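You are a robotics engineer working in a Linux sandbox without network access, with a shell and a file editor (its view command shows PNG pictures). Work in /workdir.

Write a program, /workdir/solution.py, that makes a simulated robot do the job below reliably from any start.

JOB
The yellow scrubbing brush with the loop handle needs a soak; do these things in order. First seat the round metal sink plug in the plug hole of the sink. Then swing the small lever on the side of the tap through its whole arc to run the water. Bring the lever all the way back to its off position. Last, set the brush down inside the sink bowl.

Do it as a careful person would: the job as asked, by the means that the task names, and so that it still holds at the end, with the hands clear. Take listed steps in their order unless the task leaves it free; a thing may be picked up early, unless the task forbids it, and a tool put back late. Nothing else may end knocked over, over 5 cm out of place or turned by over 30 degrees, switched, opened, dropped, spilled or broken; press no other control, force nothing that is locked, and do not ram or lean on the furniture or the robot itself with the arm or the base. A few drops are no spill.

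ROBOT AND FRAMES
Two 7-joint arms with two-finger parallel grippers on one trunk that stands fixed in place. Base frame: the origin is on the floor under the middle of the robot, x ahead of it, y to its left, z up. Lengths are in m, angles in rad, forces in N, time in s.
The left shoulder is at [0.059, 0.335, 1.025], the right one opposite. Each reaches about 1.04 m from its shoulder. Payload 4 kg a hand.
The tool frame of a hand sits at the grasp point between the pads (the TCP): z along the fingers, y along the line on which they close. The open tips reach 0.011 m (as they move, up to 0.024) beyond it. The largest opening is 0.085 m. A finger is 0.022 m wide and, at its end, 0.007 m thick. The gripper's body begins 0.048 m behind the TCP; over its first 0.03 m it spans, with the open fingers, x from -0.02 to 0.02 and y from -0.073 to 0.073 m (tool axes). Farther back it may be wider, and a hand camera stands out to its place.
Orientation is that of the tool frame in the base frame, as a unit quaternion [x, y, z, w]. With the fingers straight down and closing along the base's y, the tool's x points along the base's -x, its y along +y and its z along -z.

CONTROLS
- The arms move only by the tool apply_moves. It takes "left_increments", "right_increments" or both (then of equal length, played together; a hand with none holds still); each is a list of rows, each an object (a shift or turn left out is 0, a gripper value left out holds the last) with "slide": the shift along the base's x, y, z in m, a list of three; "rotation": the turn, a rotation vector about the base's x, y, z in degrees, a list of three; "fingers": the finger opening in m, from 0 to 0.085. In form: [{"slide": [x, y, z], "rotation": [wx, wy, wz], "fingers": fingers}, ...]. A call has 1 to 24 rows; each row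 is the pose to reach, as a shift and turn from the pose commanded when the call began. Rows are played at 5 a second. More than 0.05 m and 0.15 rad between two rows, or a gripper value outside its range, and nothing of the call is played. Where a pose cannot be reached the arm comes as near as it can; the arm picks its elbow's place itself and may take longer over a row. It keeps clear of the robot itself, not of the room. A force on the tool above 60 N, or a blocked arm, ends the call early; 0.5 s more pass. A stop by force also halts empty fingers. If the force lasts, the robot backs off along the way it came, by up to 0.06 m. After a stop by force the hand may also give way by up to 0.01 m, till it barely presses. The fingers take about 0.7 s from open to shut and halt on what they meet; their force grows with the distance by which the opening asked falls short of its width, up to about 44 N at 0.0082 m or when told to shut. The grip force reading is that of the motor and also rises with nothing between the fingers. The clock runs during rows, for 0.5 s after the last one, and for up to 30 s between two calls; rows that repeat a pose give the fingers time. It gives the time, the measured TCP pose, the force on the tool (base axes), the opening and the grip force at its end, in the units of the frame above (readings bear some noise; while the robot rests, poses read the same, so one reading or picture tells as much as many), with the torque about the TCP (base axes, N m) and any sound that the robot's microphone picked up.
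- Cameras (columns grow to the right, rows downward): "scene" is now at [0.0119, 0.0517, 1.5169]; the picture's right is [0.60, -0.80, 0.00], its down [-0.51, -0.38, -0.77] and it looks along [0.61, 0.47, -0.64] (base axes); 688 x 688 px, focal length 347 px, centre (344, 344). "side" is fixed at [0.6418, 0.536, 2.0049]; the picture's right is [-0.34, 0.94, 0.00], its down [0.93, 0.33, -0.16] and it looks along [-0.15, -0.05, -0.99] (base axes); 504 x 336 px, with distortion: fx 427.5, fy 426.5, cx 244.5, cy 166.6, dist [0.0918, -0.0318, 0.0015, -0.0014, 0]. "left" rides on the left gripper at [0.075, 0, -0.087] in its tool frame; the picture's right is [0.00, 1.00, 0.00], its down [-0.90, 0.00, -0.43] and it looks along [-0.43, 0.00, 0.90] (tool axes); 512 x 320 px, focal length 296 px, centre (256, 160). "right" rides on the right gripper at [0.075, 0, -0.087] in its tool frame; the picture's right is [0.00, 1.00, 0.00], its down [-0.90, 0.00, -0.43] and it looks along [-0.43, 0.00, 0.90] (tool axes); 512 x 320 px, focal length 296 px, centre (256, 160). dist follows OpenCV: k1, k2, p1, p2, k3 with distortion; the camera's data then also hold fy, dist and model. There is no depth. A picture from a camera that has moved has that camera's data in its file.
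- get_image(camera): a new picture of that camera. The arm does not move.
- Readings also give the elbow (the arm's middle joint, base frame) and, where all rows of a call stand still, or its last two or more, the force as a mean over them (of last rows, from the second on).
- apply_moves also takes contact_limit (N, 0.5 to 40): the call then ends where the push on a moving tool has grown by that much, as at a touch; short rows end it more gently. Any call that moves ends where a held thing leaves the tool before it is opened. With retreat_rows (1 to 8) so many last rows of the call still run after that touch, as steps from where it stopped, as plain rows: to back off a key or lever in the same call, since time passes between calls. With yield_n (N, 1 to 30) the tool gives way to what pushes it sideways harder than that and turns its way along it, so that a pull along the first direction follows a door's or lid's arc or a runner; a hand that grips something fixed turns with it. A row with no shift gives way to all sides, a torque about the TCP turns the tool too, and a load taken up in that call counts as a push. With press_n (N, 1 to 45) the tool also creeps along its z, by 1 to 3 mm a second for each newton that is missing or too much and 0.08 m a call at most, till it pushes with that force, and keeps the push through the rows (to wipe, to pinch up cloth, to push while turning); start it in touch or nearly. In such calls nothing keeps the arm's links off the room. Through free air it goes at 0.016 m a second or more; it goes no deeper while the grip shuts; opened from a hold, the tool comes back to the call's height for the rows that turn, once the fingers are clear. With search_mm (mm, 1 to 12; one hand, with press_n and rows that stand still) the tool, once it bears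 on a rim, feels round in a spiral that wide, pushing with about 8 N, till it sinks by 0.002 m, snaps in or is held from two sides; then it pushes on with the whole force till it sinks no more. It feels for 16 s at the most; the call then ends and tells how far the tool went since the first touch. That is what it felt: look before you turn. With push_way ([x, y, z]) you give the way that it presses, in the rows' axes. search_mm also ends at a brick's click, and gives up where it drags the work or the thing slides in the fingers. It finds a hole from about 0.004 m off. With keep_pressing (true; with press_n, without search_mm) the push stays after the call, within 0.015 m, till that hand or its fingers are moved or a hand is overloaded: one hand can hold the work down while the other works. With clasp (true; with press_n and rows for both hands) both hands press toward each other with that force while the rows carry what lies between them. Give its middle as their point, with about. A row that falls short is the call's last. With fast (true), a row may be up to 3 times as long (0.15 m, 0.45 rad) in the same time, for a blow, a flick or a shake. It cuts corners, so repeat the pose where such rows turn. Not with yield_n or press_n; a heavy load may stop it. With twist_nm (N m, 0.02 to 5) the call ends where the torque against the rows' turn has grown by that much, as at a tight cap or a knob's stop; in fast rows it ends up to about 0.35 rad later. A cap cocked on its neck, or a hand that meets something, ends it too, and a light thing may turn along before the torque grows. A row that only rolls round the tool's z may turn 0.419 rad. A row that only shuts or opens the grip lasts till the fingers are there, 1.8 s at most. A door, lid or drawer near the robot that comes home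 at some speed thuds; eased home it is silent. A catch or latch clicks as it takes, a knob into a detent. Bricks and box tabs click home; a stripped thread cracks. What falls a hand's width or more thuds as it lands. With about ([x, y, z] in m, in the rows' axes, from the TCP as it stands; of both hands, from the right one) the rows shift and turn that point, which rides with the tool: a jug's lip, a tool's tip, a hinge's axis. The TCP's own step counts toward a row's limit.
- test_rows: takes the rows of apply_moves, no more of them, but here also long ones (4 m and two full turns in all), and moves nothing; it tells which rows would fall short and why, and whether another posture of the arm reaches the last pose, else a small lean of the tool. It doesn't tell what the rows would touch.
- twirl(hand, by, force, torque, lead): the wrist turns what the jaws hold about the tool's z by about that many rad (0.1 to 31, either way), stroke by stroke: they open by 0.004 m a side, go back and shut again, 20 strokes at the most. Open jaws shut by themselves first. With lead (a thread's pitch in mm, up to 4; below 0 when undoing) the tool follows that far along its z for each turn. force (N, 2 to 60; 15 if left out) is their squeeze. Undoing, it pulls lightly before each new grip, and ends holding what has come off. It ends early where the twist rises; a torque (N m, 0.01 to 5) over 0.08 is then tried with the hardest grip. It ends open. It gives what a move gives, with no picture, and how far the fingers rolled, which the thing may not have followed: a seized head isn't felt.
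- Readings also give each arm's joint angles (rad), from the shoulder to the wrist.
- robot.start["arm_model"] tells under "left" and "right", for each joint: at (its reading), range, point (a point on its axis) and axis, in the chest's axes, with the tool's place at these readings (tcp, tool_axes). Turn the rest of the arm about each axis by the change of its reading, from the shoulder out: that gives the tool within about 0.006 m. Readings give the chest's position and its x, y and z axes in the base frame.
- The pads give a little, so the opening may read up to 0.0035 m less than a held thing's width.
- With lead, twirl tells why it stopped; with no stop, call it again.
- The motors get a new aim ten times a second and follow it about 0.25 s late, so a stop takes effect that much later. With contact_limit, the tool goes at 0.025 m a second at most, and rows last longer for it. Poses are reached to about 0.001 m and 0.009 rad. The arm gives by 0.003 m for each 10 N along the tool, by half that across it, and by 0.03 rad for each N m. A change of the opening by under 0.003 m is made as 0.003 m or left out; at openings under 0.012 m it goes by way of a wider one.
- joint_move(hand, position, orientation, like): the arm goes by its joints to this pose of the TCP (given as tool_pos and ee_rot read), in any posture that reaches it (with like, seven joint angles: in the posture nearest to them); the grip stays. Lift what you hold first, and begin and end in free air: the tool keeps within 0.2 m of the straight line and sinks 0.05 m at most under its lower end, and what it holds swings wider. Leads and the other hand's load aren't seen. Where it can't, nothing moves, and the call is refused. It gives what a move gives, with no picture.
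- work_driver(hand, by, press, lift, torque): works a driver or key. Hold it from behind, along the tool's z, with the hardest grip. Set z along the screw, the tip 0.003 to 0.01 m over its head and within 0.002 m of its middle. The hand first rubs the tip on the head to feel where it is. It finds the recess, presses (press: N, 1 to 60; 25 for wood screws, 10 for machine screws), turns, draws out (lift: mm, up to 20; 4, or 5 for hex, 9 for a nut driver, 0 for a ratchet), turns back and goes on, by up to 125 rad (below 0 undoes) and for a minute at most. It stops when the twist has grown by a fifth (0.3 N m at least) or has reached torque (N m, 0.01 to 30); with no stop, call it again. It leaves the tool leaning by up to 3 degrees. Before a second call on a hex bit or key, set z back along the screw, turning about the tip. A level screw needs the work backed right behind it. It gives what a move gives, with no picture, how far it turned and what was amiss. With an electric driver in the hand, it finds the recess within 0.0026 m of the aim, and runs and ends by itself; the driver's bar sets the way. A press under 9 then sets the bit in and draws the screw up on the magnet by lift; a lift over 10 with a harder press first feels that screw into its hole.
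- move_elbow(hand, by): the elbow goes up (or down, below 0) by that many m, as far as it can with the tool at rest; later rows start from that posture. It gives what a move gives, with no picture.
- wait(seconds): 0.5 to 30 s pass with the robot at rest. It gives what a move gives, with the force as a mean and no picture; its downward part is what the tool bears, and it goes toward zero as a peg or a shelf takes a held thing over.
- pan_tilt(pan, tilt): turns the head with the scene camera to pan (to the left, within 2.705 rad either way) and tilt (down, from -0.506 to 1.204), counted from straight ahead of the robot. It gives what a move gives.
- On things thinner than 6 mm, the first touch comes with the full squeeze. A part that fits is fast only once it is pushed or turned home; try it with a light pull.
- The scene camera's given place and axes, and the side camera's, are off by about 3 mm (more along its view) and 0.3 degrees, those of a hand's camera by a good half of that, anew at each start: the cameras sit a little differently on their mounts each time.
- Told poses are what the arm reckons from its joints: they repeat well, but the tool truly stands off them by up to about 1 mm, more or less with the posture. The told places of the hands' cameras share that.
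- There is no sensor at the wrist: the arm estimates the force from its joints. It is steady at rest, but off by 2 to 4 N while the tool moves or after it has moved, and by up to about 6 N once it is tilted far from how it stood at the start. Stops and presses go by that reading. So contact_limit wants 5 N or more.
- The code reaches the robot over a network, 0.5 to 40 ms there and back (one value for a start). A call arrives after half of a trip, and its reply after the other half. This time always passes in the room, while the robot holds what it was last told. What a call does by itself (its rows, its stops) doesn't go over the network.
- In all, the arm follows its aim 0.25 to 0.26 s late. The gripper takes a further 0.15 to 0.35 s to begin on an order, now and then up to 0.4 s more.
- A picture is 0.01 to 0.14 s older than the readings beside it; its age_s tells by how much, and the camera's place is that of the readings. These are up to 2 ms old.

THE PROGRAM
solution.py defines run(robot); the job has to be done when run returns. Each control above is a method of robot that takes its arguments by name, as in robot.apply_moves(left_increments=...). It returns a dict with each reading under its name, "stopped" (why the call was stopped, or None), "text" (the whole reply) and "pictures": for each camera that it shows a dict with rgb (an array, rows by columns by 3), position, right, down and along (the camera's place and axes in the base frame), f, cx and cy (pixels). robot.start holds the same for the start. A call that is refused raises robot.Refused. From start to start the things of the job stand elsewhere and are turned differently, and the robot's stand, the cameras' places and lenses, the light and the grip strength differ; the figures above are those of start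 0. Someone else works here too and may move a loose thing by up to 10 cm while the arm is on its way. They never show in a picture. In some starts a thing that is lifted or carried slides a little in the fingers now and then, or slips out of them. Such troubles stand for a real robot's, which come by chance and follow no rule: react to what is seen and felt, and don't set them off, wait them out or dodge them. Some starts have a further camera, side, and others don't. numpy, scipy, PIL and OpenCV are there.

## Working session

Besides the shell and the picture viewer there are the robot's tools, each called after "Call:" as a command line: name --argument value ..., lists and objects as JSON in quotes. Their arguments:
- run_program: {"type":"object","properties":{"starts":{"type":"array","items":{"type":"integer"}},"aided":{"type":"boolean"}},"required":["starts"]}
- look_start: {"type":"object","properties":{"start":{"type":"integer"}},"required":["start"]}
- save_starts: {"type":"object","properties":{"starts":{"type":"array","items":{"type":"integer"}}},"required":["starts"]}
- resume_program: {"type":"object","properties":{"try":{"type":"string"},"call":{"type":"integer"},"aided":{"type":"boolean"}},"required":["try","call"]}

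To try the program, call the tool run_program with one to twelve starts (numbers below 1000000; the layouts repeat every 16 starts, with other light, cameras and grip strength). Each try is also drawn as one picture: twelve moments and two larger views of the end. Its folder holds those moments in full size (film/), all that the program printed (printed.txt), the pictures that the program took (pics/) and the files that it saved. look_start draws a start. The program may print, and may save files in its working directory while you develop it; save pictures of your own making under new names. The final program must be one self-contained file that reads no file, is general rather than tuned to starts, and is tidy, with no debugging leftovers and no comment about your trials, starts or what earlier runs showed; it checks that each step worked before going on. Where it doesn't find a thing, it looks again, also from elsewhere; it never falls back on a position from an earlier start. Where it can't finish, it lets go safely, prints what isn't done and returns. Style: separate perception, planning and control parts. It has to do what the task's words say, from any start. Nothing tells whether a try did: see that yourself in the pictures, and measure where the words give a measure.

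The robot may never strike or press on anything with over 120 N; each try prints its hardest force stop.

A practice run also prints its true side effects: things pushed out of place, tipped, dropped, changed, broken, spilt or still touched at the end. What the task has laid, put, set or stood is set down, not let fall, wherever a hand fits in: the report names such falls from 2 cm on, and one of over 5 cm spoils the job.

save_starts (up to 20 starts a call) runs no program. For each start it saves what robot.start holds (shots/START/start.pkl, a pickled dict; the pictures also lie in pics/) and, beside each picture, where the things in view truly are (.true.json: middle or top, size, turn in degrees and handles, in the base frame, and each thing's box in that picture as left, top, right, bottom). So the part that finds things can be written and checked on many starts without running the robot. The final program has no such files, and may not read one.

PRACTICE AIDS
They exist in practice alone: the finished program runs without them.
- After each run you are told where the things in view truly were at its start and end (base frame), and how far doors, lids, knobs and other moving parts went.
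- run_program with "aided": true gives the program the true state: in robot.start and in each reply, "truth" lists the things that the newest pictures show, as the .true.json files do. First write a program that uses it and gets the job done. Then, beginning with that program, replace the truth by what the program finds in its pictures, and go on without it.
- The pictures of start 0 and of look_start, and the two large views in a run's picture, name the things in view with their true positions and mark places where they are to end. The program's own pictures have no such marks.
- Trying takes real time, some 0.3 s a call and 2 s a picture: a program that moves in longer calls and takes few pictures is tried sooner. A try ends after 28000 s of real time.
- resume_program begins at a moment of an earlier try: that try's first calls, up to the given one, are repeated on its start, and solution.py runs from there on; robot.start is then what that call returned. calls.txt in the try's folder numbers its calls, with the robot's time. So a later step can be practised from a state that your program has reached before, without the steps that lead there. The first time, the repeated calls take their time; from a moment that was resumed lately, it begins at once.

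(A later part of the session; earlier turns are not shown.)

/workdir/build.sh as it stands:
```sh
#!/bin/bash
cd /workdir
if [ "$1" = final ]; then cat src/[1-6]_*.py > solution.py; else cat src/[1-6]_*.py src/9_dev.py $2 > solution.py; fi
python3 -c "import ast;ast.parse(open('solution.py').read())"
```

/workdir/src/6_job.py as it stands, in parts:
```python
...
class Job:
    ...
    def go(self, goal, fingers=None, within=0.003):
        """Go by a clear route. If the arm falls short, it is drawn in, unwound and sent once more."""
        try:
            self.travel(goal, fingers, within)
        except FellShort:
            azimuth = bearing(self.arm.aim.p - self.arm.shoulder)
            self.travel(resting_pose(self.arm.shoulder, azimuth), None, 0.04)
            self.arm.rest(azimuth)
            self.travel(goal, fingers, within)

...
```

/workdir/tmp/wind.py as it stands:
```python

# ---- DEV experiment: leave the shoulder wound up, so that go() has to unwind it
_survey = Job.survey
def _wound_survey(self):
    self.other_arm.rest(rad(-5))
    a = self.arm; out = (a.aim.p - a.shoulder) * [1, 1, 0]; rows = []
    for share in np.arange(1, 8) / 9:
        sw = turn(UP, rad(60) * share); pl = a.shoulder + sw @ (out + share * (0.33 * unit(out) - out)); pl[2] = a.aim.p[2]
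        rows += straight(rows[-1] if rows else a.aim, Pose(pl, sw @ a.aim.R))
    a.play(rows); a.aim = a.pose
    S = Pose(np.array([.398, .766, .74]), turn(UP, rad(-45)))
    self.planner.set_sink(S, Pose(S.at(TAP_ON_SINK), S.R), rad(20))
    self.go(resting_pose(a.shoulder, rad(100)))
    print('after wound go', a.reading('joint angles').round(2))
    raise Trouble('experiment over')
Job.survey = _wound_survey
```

Call:
run_program --starts '[214]' --aided true

```text
start 214: the program ran to its end; ended at 10 s after 5 calls; force stops 0; side effects: none; picture: runs/024_start214/film.png
truly, at the start (base frame, m): plug middle [0.489, 0.41, 0.923], turned 124.0 degrees; kitchen sink plug hole top [0.398, 0.766, 0.74], turned -45.0 degrees; tap lever middle [0.585, 0.869, 0.982], turned to -0.0 degrees (shut 0.0, open 40.0); scrubbing brush middle [0.608, 0.148, 0.952], turned -42.0 degrees; sink bowl inside top [0.377, 0.745, 0.74], turned -45.0 degrees; sponge middle [0.635, 0.264, 0.926]
truly, at the end (base frame, m): plug middle [0.489, 0.41, 0.923], turned 124.0 degrees; kitchen sink plug hole top [0.398, 0.766, 0.74], turned -45.0 degrees; tap lever middle [0.585, 0.869, 0.982], turned to -0.0 degrees (shut 0.0, open 40.0); scrubbing brush middle [0.608, 0.148, 0.952], turned -42.0 degrees; sink bowl inside top [0.377, 0.745, 0.74], turned -45.0 degrees; pump valve middle [0.364, -0.673, 0.99], turned to -0.0 degrees (shut 0.0, open 90.0); tap spout middle [0.51, 0.84, 1.182], turned to 20.0 degrees (shut 0.0, open 60.0)
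truly, parts that move: tap lever turns from 0 (shut) to 40 (open) degrees: -0 at the start, -0 to -0 on the way, -0 at the end; tap spout turns from 0 (shut) to 60 (open) degrees: 20 at the start, 20 to 20 on the way, 20 at the end; pump valve turns from 0 (shut) to 90 (open) degrees: -0 at the start, -0 to -0 on the way, -0 at the end
Not done: find the sink, seat the plug, run the water and shut it off, set the brush in the bowl (the arm fell short of a pose).
```

```bash
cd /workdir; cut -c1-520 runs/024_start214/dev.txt
```

```text
  [1] t3.1 _wound_survey<_run_code [0.3172, 0.3322, 1.2216] F[-0.2, -0.2, 0.2] op0.0853 q[-1.2, -0.2, -0.9, 1.4, -0.1, 1.9, -2.9] e1.4389  
  [2] t6.3 _wound_survey<_run_code [0.2703, 0.5613, 1.2219] F[1.4, -0.1, -0.6] op0.0853 q[-2.8, -0.2, -1.6, 1.2, -0.2, 1.9, -2.8] e1.432  
  [3] t7.7 travel<go<_wound_survey [0.1367, 0.6165, 1.2237] F[1.2, 1.7, -1.0] op0.0853 q[-3.1, -0.2, -1.4, 1.3, -0.2, 1.9, -2.5] e1.44  TEXT ['left hand out of reach, approached as far as the arm can: row 4 (row 4: joint 1 at its end (1 is at the shoulder); short by 0.026 m and 0.017 rad)']
  [4] t8.4 travel<go<_wound_survey [0.1373, 0.6186, 1.2246] F[0.5, 1.1, -1.0] op0.0853 q[-3.1, -0.1, -1.5, 1.3, -0.2, 1.9, -2.5] e1.44  TEXT ['left hand out of reach, approached as far as the arm can: row 1 (row 1: joint 1 at its end (1 is at the shoulder); short by 0.016 m and 0.105 rad)']
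>>> Not done: find the sink, seat the plug, run the water and shut it off, set the brush in the bowl (the arm fell short of a pose).
  [5] t10.5 travel<go<step_aside [0.1063, 0.6782, 1.2242] F[1.8, 0.9, 0.1] op0.0853 q[-2.3, 0.3, -1.2, 1.1, 0.3, 1.9, -2.7] e1.4299  
```

```bash
cd /workdir && sed -i 's/self.travel(resting_pose(self.arm.shoulder, azimuth), None, 0.04)/self.travel(resting_pose(self.arm.shoulder, azimuth), None, 0.1)/' src/6_job.py && ./build.sh dev tmp/wind.py
```

```text
(no output)
```

Call:
run_program --starts '[214]' --aided true

```text
start 214: the program ran to its end; ended at 18 s after 7 calls; force stops 0; side effects: none; picture: runs/025_start214/film.png
truly, at the start (base frame, m): plug middle [0.489, 0.41, 0.923], turned 124.0 degrees; kitchen sink plug hole top [0.398, 0.766, 0.74], turned -45.0 degrees; tap lever middle [0.585, 0.869, 0.982], turned to -0.0 degrees (shut 0.0, open 40.0); scrubbing brush middle [0.608, 0.148, 0.952], turned -42.0 degrees; sink bowl inside top [0.377, 0.745, 0.74], turned -45.0 degrees; sponge middle [0.635, 0.264, 0.926]
truly, at the end (base frame, m): plug middle [0.489, 0.41, 0.923], turned 124.0 degrees; kitchen sink plug hole top [0.398, 0.766, 0.74], turned -45.0 degrees; tap lever middle [0.585, 0.869, 0.982], turned to -0.0 degrees (shut 0.0, open 40.0); scrubbing brush middle [0.608, 0.148, 0.952], turned -42.0 degrees; sink bowl inside top [0.377, 0.745, 0.74], turned -45.0 degrees; pump valve middle [0.364, -0.673, 0.99], turned to -0.0 degrees (shut 0.0, open 90.0); tap spout middle [0.51, 0.84, 1.182], turned to 20.0 degrees (shut 0.0, open 60.0)
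truly, parts that move: tap lever turns from 0 (shut) to 40 (open) degrees: -0 at the start, -0 to -0 on the way, -0 at the end; tap spout turns from 0 (shut) to 60 (open) degrees: 20 at the start, 20 to 20 on the way, 20 at the end; pump valve turns from 0 (shut) to 90 (open) degrees: -0 at the start, -0 to -0 on the way, -0 at the end
after wound go [-1.57  0.12  0.22  1.16 -0.02  1.87 -2.4 ]
Not done: find the sink, seat the plug, run the water and shut it off, set the brush in the bowl (experiment over).
```

```bash
cd /workdir && cut -c1-200 $(ls -d runs/*_start214 | tail -1)/dev.txt
```

```text
  [1] t3.1 _wound_survey<_run_code [0.3172, 0.3322, 1.2216] F[-0.2, -0.2, 0.2] op0.0853 q[-1.2, -0.2, -0.9, 1.4, -0.1, 1.9, -2.9] e1.4389  
  [2] t6.3 _wound_survey<_run_code [0.2703, 0.5613, 1.2219] F[1.4, -0.1, -0.6] op0.0853 q[-2.8, -0.2, -1.6, 1.2, -0.2, 1.9, -2.8] e1.432  
  [3] t7.7 travel<go<_wound_survey [0.1367, 0.6165, 1.2237] F[1.2, 1.7, -1.0] op0.0853 q[-3.1, -0.2, -1.4, 1.3, -0.2, 1.9, -2.5] e1.44  TEXT ['left hand out of reach, approached as far as the arm can:
  [4] t8.4 travel<go<_wound_survey [0.1373, 0.6186, 1.2246] F[0.5, 1.1, -1.0] op0.0853 q[-3.1, -0.1, -1.5, 1.3, -0.2, 1.9, -2.5] e1.44  TEXT ['left hand out of reach, approached as far as the arm can:
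  [5] t13.7 go<_wound_survey [0.1509, 0.6686, 1.2246] F[0.9, -0.5, -1.2] op0.0853 q[-1.3, 0.1, -0.0, 1.2, -0.0, 1.9, -2.4] e1.4429  
  [6] t15.8 travel<go<_wound_survey [-0.0044, 0.677, 1.2246] F[1.7, 0.1, -0.6] op0.0853 q[-1.6, 0.1, 0.2, 1.2, -0.0, 1.9, -2.4] e1.4421  
>>> after wound go [-1.57  0.12  0.22  1.16 -0.02  1.87 -2.4 ]
>>> Not done: find the sink, seat the plug, run the water and shut it off, set the brush in the bowl (experiment over).
  [7] t17.7 travel<go<step_aside [0.1056, 0.6784, 1.2244] F[0.9, 0.1, -0.6] op0.0853 q[-1.4, 0.1, 0.1, 1.2, -0.0, 1.9, -2.4] e1.443  
```

```bash
cd /workdir && ./build.sh final && cp solution.py tmp/final_v4.py && awk 'length>120' solution.py; grep -c "DEV" solution.py; python3 -m pyflakes solution.py 2>/dev/null
```

```text
0
```

Call:
run_program --starts '[216,217,218,219,220,221,222,223]'

```text
start 216: the program ran to its end; ended at 160 s after 106 calls; force stops 0; side effects: none; picture: runs/026_start216/film.png
truly, at the start (base frame, m): plug middle [0.699, 0.457, 0.923], turned 80.0 degrees; kitchen sink plug hole top [0.398, 0.766, 0.74], turned -45.0 degrees; tap lever middle [0.585, 0.869, 0.982], turned to -0.0 degrees (shut 0.0, open 40.0); scrubbing brush middle [0.698, 0.123, 0.952], turned 95.0 degrees; sink bowl inside top [0.377, 0.745, 0.74], turned -45.0 degrees; sponge middle [0.684, 0.313, 0.926]
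truly, at the end (base frame, m): plug middle [0.396, 0.766, 0.754], turned 118.0 degrees; kitchen sink plug hole top [0.398, 0.766, 0.74], turned -45.0 degrees; tap lever middle [0.585, 0.869, 0.982], turned to 0.0 degrees (shut 0.0, open 40.0); scrubbing brush middle [0.267, 0.747, 0.782], turned 90.0 degrees; sink bowl inside top [0.377, 0.745, 0.74], turned -45.0 degrees; pump valve middle [0.364, -0.673, 0.99], turned to -0.0 degrees (shut 0.0, open 90.0); tap spout middle [0.51, 0.84, 1.182], turned to 20.0 degrees (shut 0.0, open 60.0)
truly, parts that move: tap lever turns from 0 (shut) to 40 (open) degrees: -0 at the start, -0 to 40 on the way, 0 at the end; tap spout turns from 0 (shut) to 60 (open) degrees: 20 at the start, 20 to 20 on the way, 20 at the end; top drawer slides from 0 (shut) to 475 (open) mm: 0 at the start, 0 to 0 on the way, 0 at the end; second drawer slides from 0 (shut) to 475 (open) mm: 0 at the start, 0 to 0 on the way, 0 at the end; right kitchen window bolt slides from 0 (shut) to 26 (open) mm: -0 at the start, -0 to -0 on the way, -0 at the end; left kitchen window bolt slides from 0 (shut) to 26 (open) mm: -0 at the start, -0 to -0 on the way, -0 at the end; pump valve turns from 0 (shut) to 90 (open) degrees: -0 at the start, -0 to -0 on the way, -0 at the end
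The plug is pressed in 1.9 mm off centre and holds under a light pull.
The lever is against its stop at 40 degrees.
The lever is against its stop at 0 degrees.
The brush rests in the bowl.
The job is done.

start 217: the program ran to its end; ended at 144 s after 95 calls; force stops 0; side effects: none; picture: runs/026_start217/film.png
truly, at the start (base frame, m): plug middle [0.55, 0.379, 0.923], turned -8.0 degrees; kitchen sink plug hole top [0.398, 0.766, 0.74], turned -45.0 degrees; tap lever middle [0.585, 0.869, 0.982], turned to -0.0 degrees (shut 0.0, open 40.0); scrubbing brush middle [0.562, 0.189, 0.952], turned 135.0 degrees; sink bowl inside top [0.377, 0.745, 0.74], turned -45.0 degrees; sponge middle [0.637, 0.267, 0.926]; tap spout middle [0.51, 0.84, 1.182], turned to 20.0 degrees (shut 0.0, open 60.0)
truly, at the end (base frame, m): plug middle [0.399, 0.767, 0.753], turned 42.0 degrees; kitchen sink plug hole top [0.398, 0.766, 0.74], turned -45.0 degrees; tap lever middle [0.585, 0.869, 0.982], turned to -0.0 degrees (shut 0.0, open 40.0); scrubbing brush middle [0.384, 0.65, 0.782], turned 150.0 degrees; sink bowl inside top [0.377, 0.745, 0.74], turned -45.0 degrees; pump valve middle [0.364, -0.673, 0.99], turned to -0.0 degrees (shut 0.0, open 90.0); tap spout middle [0.51, 0.84, 1.182], turned to 20.0 degrees (shut 0.0, open 60.0)
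truly, parts that move: tap lever turns from 0 (shut) to 40 (open) degrees: -0 at the start, -0 to 40 on the way, -0 at the end; tap spout turns from 0 (shut) to 60 (open) degrees: 20 at the start, 20 to 20 on the way, 20 at the end; top drawer slides from 0 (shut) to 475 (open) mm: 0 at the start, 0 to 0 on the way, 0 at the end; right kitchen window bolt slides from 0 (shut) to 26 (open) mm: -0 at the start, -0 to -0 on the way, -0 at the end; left kitchen window bolt slides from 0 (shut) to 26 (open) mm: -0 at the start, -0 to -0 on the way, -0 at the end; second drawer slides from 0 (shut) to 475 (open) mm: 0 at the start, 0 to 0 on the way, 0 at the end; right sink cupboard door turns from 0 (shut) to 94 (open) degrees: 0 at the start, 0 to 0 on the way, 0 at the end; pump valve turns from 0 (shut) to 90 (open) degrees: -0 at the start, -0 to -0 on the way, -0 at the end
The plug is pressed in 1.4 mm off centre and holds under a light pull.
The lever is against its stop at 40 degrees.
The lever is against its stop at 0 degrees.
The brush rests in the bowl.
The job is done.

start 218: the program ran to its end; ended at 162 s after 111 calls; force stops 0; side effects: none; picture: runs/026_start218/film.png
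truly, at the start (base frame, m): plug middle [0.56, 0.406, 0.923], turned -111.0 degrees; kitchen sink plug hole top [0.398, 0.766, 0.74], turned -45.0 degrees; tap lever middle [0.585, 0.869, 0.982], turned to -0.0 degrees (shut 0.0, open 40.0); scrubbing brush middle [0.694, 0.102, 0.952], turned -147.0 degrees; sink bowl inside top [0.377, 0.745, 0.74], turned -45.0 degrees; sponge middle [0.632, 0.313, 0.926]
truly, at the end (base frame, m): plug middle [0.395, 0.765, 0.754], turned -41.0 degrees; kitchen sink plug hole top [0.398, 0.766, 0.74], turned -45.0 degrees; tap lever middle [0.585, 0.869, 0.982], turned to -0.0 degrees (shut 0.0, open 40.0); scrubbing brush middle [0.356, 0.67, 0.782], turned -30.0 degrees; sink bowl inside top [0.377, 0.745, 0.74], turned -45.0 degrees; pump valve middle [0.364, -0.673, 0.99], turned to -0.0 degrees (shut 0.0, open 90.0); tap spout middle [0.51, 0.84, 1.182], turned to 20.0 degrees (shut 0.0, open 60.0)
truly, parts that move: tap lever turns from 0 (shut) to 40 (open) degrees: -0 at the start, -0 to 40 on the way, -0 at the end; tap spout turns from 0 (shut) to 60 (open) degrees: 20 at the start, 20 to 20 on the way, 20 at the end; top drawer slides from 0 (shut) to 475 (open) mm: 0 at the start, 0 to 0 on the way, 0 at the end; right kitchen window bolt slides from 0 (shut) to 26 (open) mm: -0 at the start, -0 to -0 on the way, -0 at the end; left kitchen window bolt slides from 0 (shut) to 26 (open) mm: -0 at the start, -0 to -0 on the way, -0 at the end; second drawer slides from 0 (shut) to 475 (open) mm: 0 at the start, 0 to 0 on the way, 0 at the end; pump valve turns from 0 (shut) to 90 (open) degrees: -0 at the start, -0 to -0 on the way, -0 at the end
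Trying the plug again; over the worktop, it slipped out of the fingers.
The plug is pressed in 2.4 mm off centre and holds under a light pull.
The lever is against its stop at 40 degrees.
The lever is against its stop at 0 degrees.
The brush rests in the bowl.
The job is done.

start 219: the program ran to its end; ended at 161 s after 96 calls; force stops 0; side effects: none; picture: runs/026_start219/film.png
truly, at the start (base frame, m): plug middle [0.518, 0.305, 0.923], turned -11.0 degrees; kitchen sink plug hole top [0.398, 0.766, 0.74], turned -45.0 degrees; tap lever middle [0.585, 0.869, 0.982], turned to -0.0 degrees (shut 0.0, open 40.0); scrubbing brush middle [0.774, 0.144, 0.952], turned 23.0 degrees; sink bowl inside top [0.377, 0.745, 0.74], turned -45.0 degrees
truly, at the end (base frame, m): plug middle [0.398, 0.767, 0.754], turned 42.0 degrees; kitchen sink plug hole top [0.398, 0.766, 0.74], turned -45.0 degrees; tap lever middle [0.585, 0.869, 0.982], turned to -0.0 degrees (shut 0.0, open 40.0); scrubbing brush middle [0.272, 0.804, 0.782], turned 120.0 degrees; sink bowl inside top [0.377, 0.745, 0.74], turned -45.0 degrees; pump valve middle [0.364, -0.673, 0.99], turned to -0.0 degrees (shut 0.0, open 90.0); tap spout middle [0.51, 0.84, 1.182], turned to 20.0 degrees (shut 0.0, open 60.0)
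truly, parts that move: tap lever turns from 0 (shut) to 40 (open) degrees: -0 at the start, -0 to 40 on the way, -0 at the end; tap spout turns from 0 (shut) to 60 (open) degrees: 20 at the start, 20 to 20 on the way, 20 at the end; top drawer slides from 0 (shut) to 475 (open) mm: 0 at the start, 0 to 0 on the way, 0 at the end; right kitchen window bolt slides from 0 (shut) to 26 (open) mm: -0 at the start, -0 to -0 on the way, -0 at the end; left kitchen window bolt slides from 0 (shut) to 26 (open) mm: -0 at the start, -0 to -0 on the way, -0 at the end; second drawer slides from 0 (shut) to 475 (open) mm: 0 at the start, 0 to 0 on the way, 0 at the end; pump valve turns from 0 (shut) to 90 (open) degrees: -0 at the start, -0 to -0 on the way, -0 at the end
The plug is pressed in 1.6 mm off centre and holds under a light pull.
The lever is against its stop at 40 degrees.
The lever is against its stop at 1 degrees.
The brush rests in the bowl.
The job is done.

start 220: the program ran to its end; ended at 152 s after 96 calls; force stops 0; side effects: none; picture: runs/026_start220/film.png
truly, at the start (base frame, m): plug middle [0.433, 0.332, 0.923], turned -117.0 degrees; kitchen sink plug hole top [0.398, 0.766, 0.74], turned -45.0 degrees; tap lever middle [0.585, 0.869, 0.982], turned to -0.0 degrees (shut 0.0, open 40.0); scrubbing brush middle [0.557, 0.16, 0.952], turned -42.0 degrees; sink bowl inside top [0.377, 0.745, 0.74], turned -45.0 degrees; sponge middle [0.685, 0.26, 0.926]; tap spout middle [0.51, 0.84, 1.182], turned to 20.0 degrees (shut 0.0, open 60.0)
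truly, at the end (base frame, m): plug middle [0.399, 0.767, 0.753], turned -53.0 degrees; kitchen sink plug hole top [0.398, 0.766, 0.74], turned -45.0 degrees; tap lever middle [0.585, 0.869, 0.982], turned to 0.0 degrees (shut 0.0, open 40.0); scrubbing brush middle [0.329, 0.851, 0.782], turned 45.0 degrees; sink bowl inside top [0.377, 0.745, 0.74], turned -45.0 degrees; pump valve middle [0.364, -0.673, 0.99], turned to -0.0 degrees (shut 0.0, open 90.0); tap spout middle [0.51, 0.84, 1.182], turned to 20.0 degrees (shut 0.0, open 60.0)
truly, parts that move: tap lever turns from 0 (shut) to 40 (open) degrees: -0 at the start, -0 to 40 on the way, 0 at the end; tap spout turns from 0 (shut) to 60 (open) degrees: 20 at the start, 20 to 20 on the way, 20 at the end; right kitchen window bolt slides from 0 (shut) to 26 (open) mm: -0 at the start, -0 to -0 on the way, -0 at the end; left kitchen window bolt slides from 0 (shut) to 26 (open) mm: -0 at the start, -0 to -0 on the way, -0 at the end; top drawer slides from 0 (shut) to 475 (open) mm: 0 at the start, 0 to 0 on the way, 0 at the end; pump valve turns from 0 (shut) to 90 (open) degrees: -0 at the start, -0 to -0 on the way, -0 at the end
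The plug is pressed in 1.4 mm off centre and holds under a light pull.
The lever is against its stop at 40 degrees.
The lever is against its stop at 0 degrees.
The brush rests in the bowl.
The job is done.

start 221: the program ran to its end; ended at 152 s after 98 calls; force stops 0; side effects: none; picture: runs/026_start221/film.png
truly, at the start (base frame, m): plug middle [0.501, 0.29, 0.923], turned 11.0 degrees; kitchen sink plug hole top [0.398, 0.766, 0.74], turned -45.0 degrees; tap lever middle [0.585, 0.869, 0.982], turned to -0.0 degrees (shut 0.0, open 40.0); scrubbing brush middle [0.666, 0.11, 0.952], turned -80.0 degrees; sink bowl inside top [0.377, 0.745, 0.74], turned -45.0 degrees; sponge middle [0.632, 0.313, 0.926]; tap spout middle [0.51, 0.84, 1.182], turned to 20.0 degrees (shut 0.0, open 60.0)
truly, at the end (base frame, m): plug middle [0.397, 0.764, 0.754], turned 60.0 degrees; kitchen sink plug hole top [0.398, 0.766, 0.74], turned -45.0 degrees; tap lever middle [0.585, 0.869, 0.982], turned to 0.0 degrees (shut 0.0, open 40.0); scrubbing brush middle [0.351, 0.864, 0.782], turned 0.0 degrees; sink bowl inside top [0.377, 0.745, 0.74], turned -45.0 degrees; pump valve middle [0.364, -0.673, 0.99], turned to -0.0 degrees (shut 0.0, open 90.0); tap spout middle [0.51, 0.84, 1.182], turned to 20.0 degrees (shut 0.0, open 60.0)
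truly, parts that move: tap lever turns from 0 (shut) to 40 (open) degrees: -0 at the start, -0 to 40 on the way, 0 at the end; tap spout turns from 0 (shut) to 60 (open) degrees: 20 at the start, 20 to 20 on the way, 20 at the end; top drawer slides from 0 (shut) to 475 (open) mm: 0 at the start, 0 to 0 on the way, 0 at the end; right kitchen window bolt slides from 0 (shut) to 26 (open) mm: -0 at the start, -0 to -0 on the way, -0 at the end; left kitchen window bolt slides from 0 (shut) to 26 (open) mm: -0 at the start, -0 to -0 on the way, -0 at the end; second drawer slides from 0 (shut) to 475 (open) mm: 0 at the start, 0 to 0 on the way, 0 at the end; pump valve turns from 0 (shut) to 90 (open) degrees: -0 at the start, -0 to -0 on the way, -0 at the end
The plug is pressed in 2.0 mm off centre and holds under a light pull.
The lever is against its stop at 41 degrees.
The lever is against its stop at 0 degrees.
The brush rests in the bowl.
The job is done.

start 222: the program ran to its end; ended at 162 s after 102 calls; force stops 0; side effects: none; picture: runs/026_start222/film.png
truly, at the start (base frame, m): plug middle [0.54, 0.448, 0.923], turned -103.0 degrees; kitchen sink plug hole top [0.398, 0.766, 0.74], turned -45.0 degrees; tap lever middle [0.585, 0.869, 0.982], turned to -0.0 degrees (shut 0.0, open 40.0); scrubbing brush middle [0.69, 0.068, 0.952], turned 150.0 degrees; sink bowl inside top [0.377, 0.745, 0.74], turned -45.0 degrees
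truly, at the end (base frame, m): plug middle [0.398, 0.766, 0.753], turned -70.0 degrees; kitchen sink plug hole top [0.398, 0.766, 0.74], turned -45.0 degrees; tap lever middle [0.585, 0.869, 0.982], turned to -0.0 degrees (shut 0.0, open 40.0); scrubbing brush middle [0.385, 0.643, 0.782], turned 150.0 degrees; sink bowl inside top [0.377, 0.745, 0.74], turned -45.0 degrees; pump valve middle [0.364, -0.673, 0.99], turned to -0.0 degrees (shut 0.0, open 90.0); tap spout middle [0.51, 0.84, 1.182], turned to 20.0 degrees (shut 0.0, open 60.0)
truly, parts that move: tap lever turns from 0 (shut) to 40 (open) degrees: -0 at the start, -0 to 40 on the way, -0 at the end; tap spout turns from 0 (shut) to 60 (open) degrees: 20 at the start, 20 to 20 on the way, 20 at the end; top drawer slides from 0 (shut) to 475 (open) mm: 0 at the start, 0 to 0 on the way, 0 at the end; right kitchen window bolt slides from 0 (shut) to 26 (open) mm: -0 at the start, -0 to -0 on the way, -0 at the end; left kitchen window bolt slides from 0 (shut) to 26 (open) mm: -0 at the start, -0 to -0 on the way, -0 at the end; second drawer slides from 0 (shut) to 475 (open) mm: 0 at the start, 0 to 0 on the way, 0 at the end; right sink cupboard door turns from 0 (shut) to 94 (open) degrees: 0 at the start, 0 to 0 on the way, 0 at the end; pump valve turns from 0 (shut) to 90 (open) degrees: -0 at the start, -0 to -0 on the way, -0 at the end
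The plug is pressed in 1.0 mm off centre and holds under a light pull.
The lever is against its stop at 40 degrees.
The lever is against its stop at 0 degrees.
The brush rests in the bowl.
The job is done.

start 223: the program ran to its end; ended at 148 s after 95 calls; force stops 0; side effects: none; picture: runs/026_start223/film.png
truly, at the start (base frame, m): plug middle [0.638, 0.444, 0.923], turned 144.0 degrees; kitchen sink plug hole top [0.398, 0.766, 0.74], turned -45.0 degrees; tap lever middle [0.585, 0.869, 0.982], turned to -0.0 degrees (shut 0.0, open 40.0); scrubbing brush middle [0.548, 0.17, 0.952], turned -44.0 degrees; sink bowl inside top [0.377, 0.745, 0.74], turned -45.0 degrees; sponge middle [0.637, 0.267, 0.926]
truly, at the end (base frame, m): plug middle [0.397, 0.767, 0.754], turned 178.0 degrees; kitchen sink plug hole top [0.398, 0.766, 0.74], turned -45.0 degrees; tap lever middle [0.585, 0.869, 0.982], turned to -0.0 degrees (shut 0.0, open 40.0); scrubbing brush middle [0.388, 0.639, 0.782], turned -30.0 degrees; sink bowl inside top [0.377, 0.745, 0.74], turned -45.0 degrees; pump valve middle [0.364, -0.673, 0.99], turned to -0.0 degrees (shut 0.0, open 90.0); tap spout middle [0.51, 0.84, 1.182], turned to 20.0 degrees (shut 0.0, open 60.0)
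truly, parts that move: tap lever turns from 0 (shut) to 40 (open) degrees: -0 at the start, -0 to 40 on the way, -0 at the end; tap spout turns from 0 (shut) to 60 (open) degrees: 20 at the start, 20 to 20 on the way, 20 at the end; top drawer slides from 0 (shut) to 475 (open) mm: 0 at the start, 0 to 0 on the way, 0 at the end; right kitchen window bolt slides from 0 (shut) to 26 (open) mm: -0 at the start, -0 to -0 on the way, -0 at the end; left kitchen window bolt slides from 0 (shut) to 26 (open) mm: -0 at the start, -0 to -0 on the way, -0 at the end; right sink cupboard door turns from 0 (shut) to 94 (open) degrees: 0 at the start, 0 to 0 on the way, 0 at the end; pump valve turns from 0 (shut) to 90 (open) degrees: -0 at the start, -0 to -0 on the way, -0 at the end
The plug is pressed in 1.0 mm off centre and holds under a light pull.
The lever is against its stop at 40 degrees.
The lever is against its stop at 0 degrees.
The brush rests in the bowl.
The job is done.
```

```bash
cd /workdir && cmp solution.py tmp/final_v4.py && echo same && wc -l solution.py && ls runs | tail -12
```

```text
same
1494 solution.py
023_start214
023_start215
024_start214
025_start214
026_start216
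026_start217
026_start218
026_start219
026_start220
026_start221
026_start222
026_start223
```

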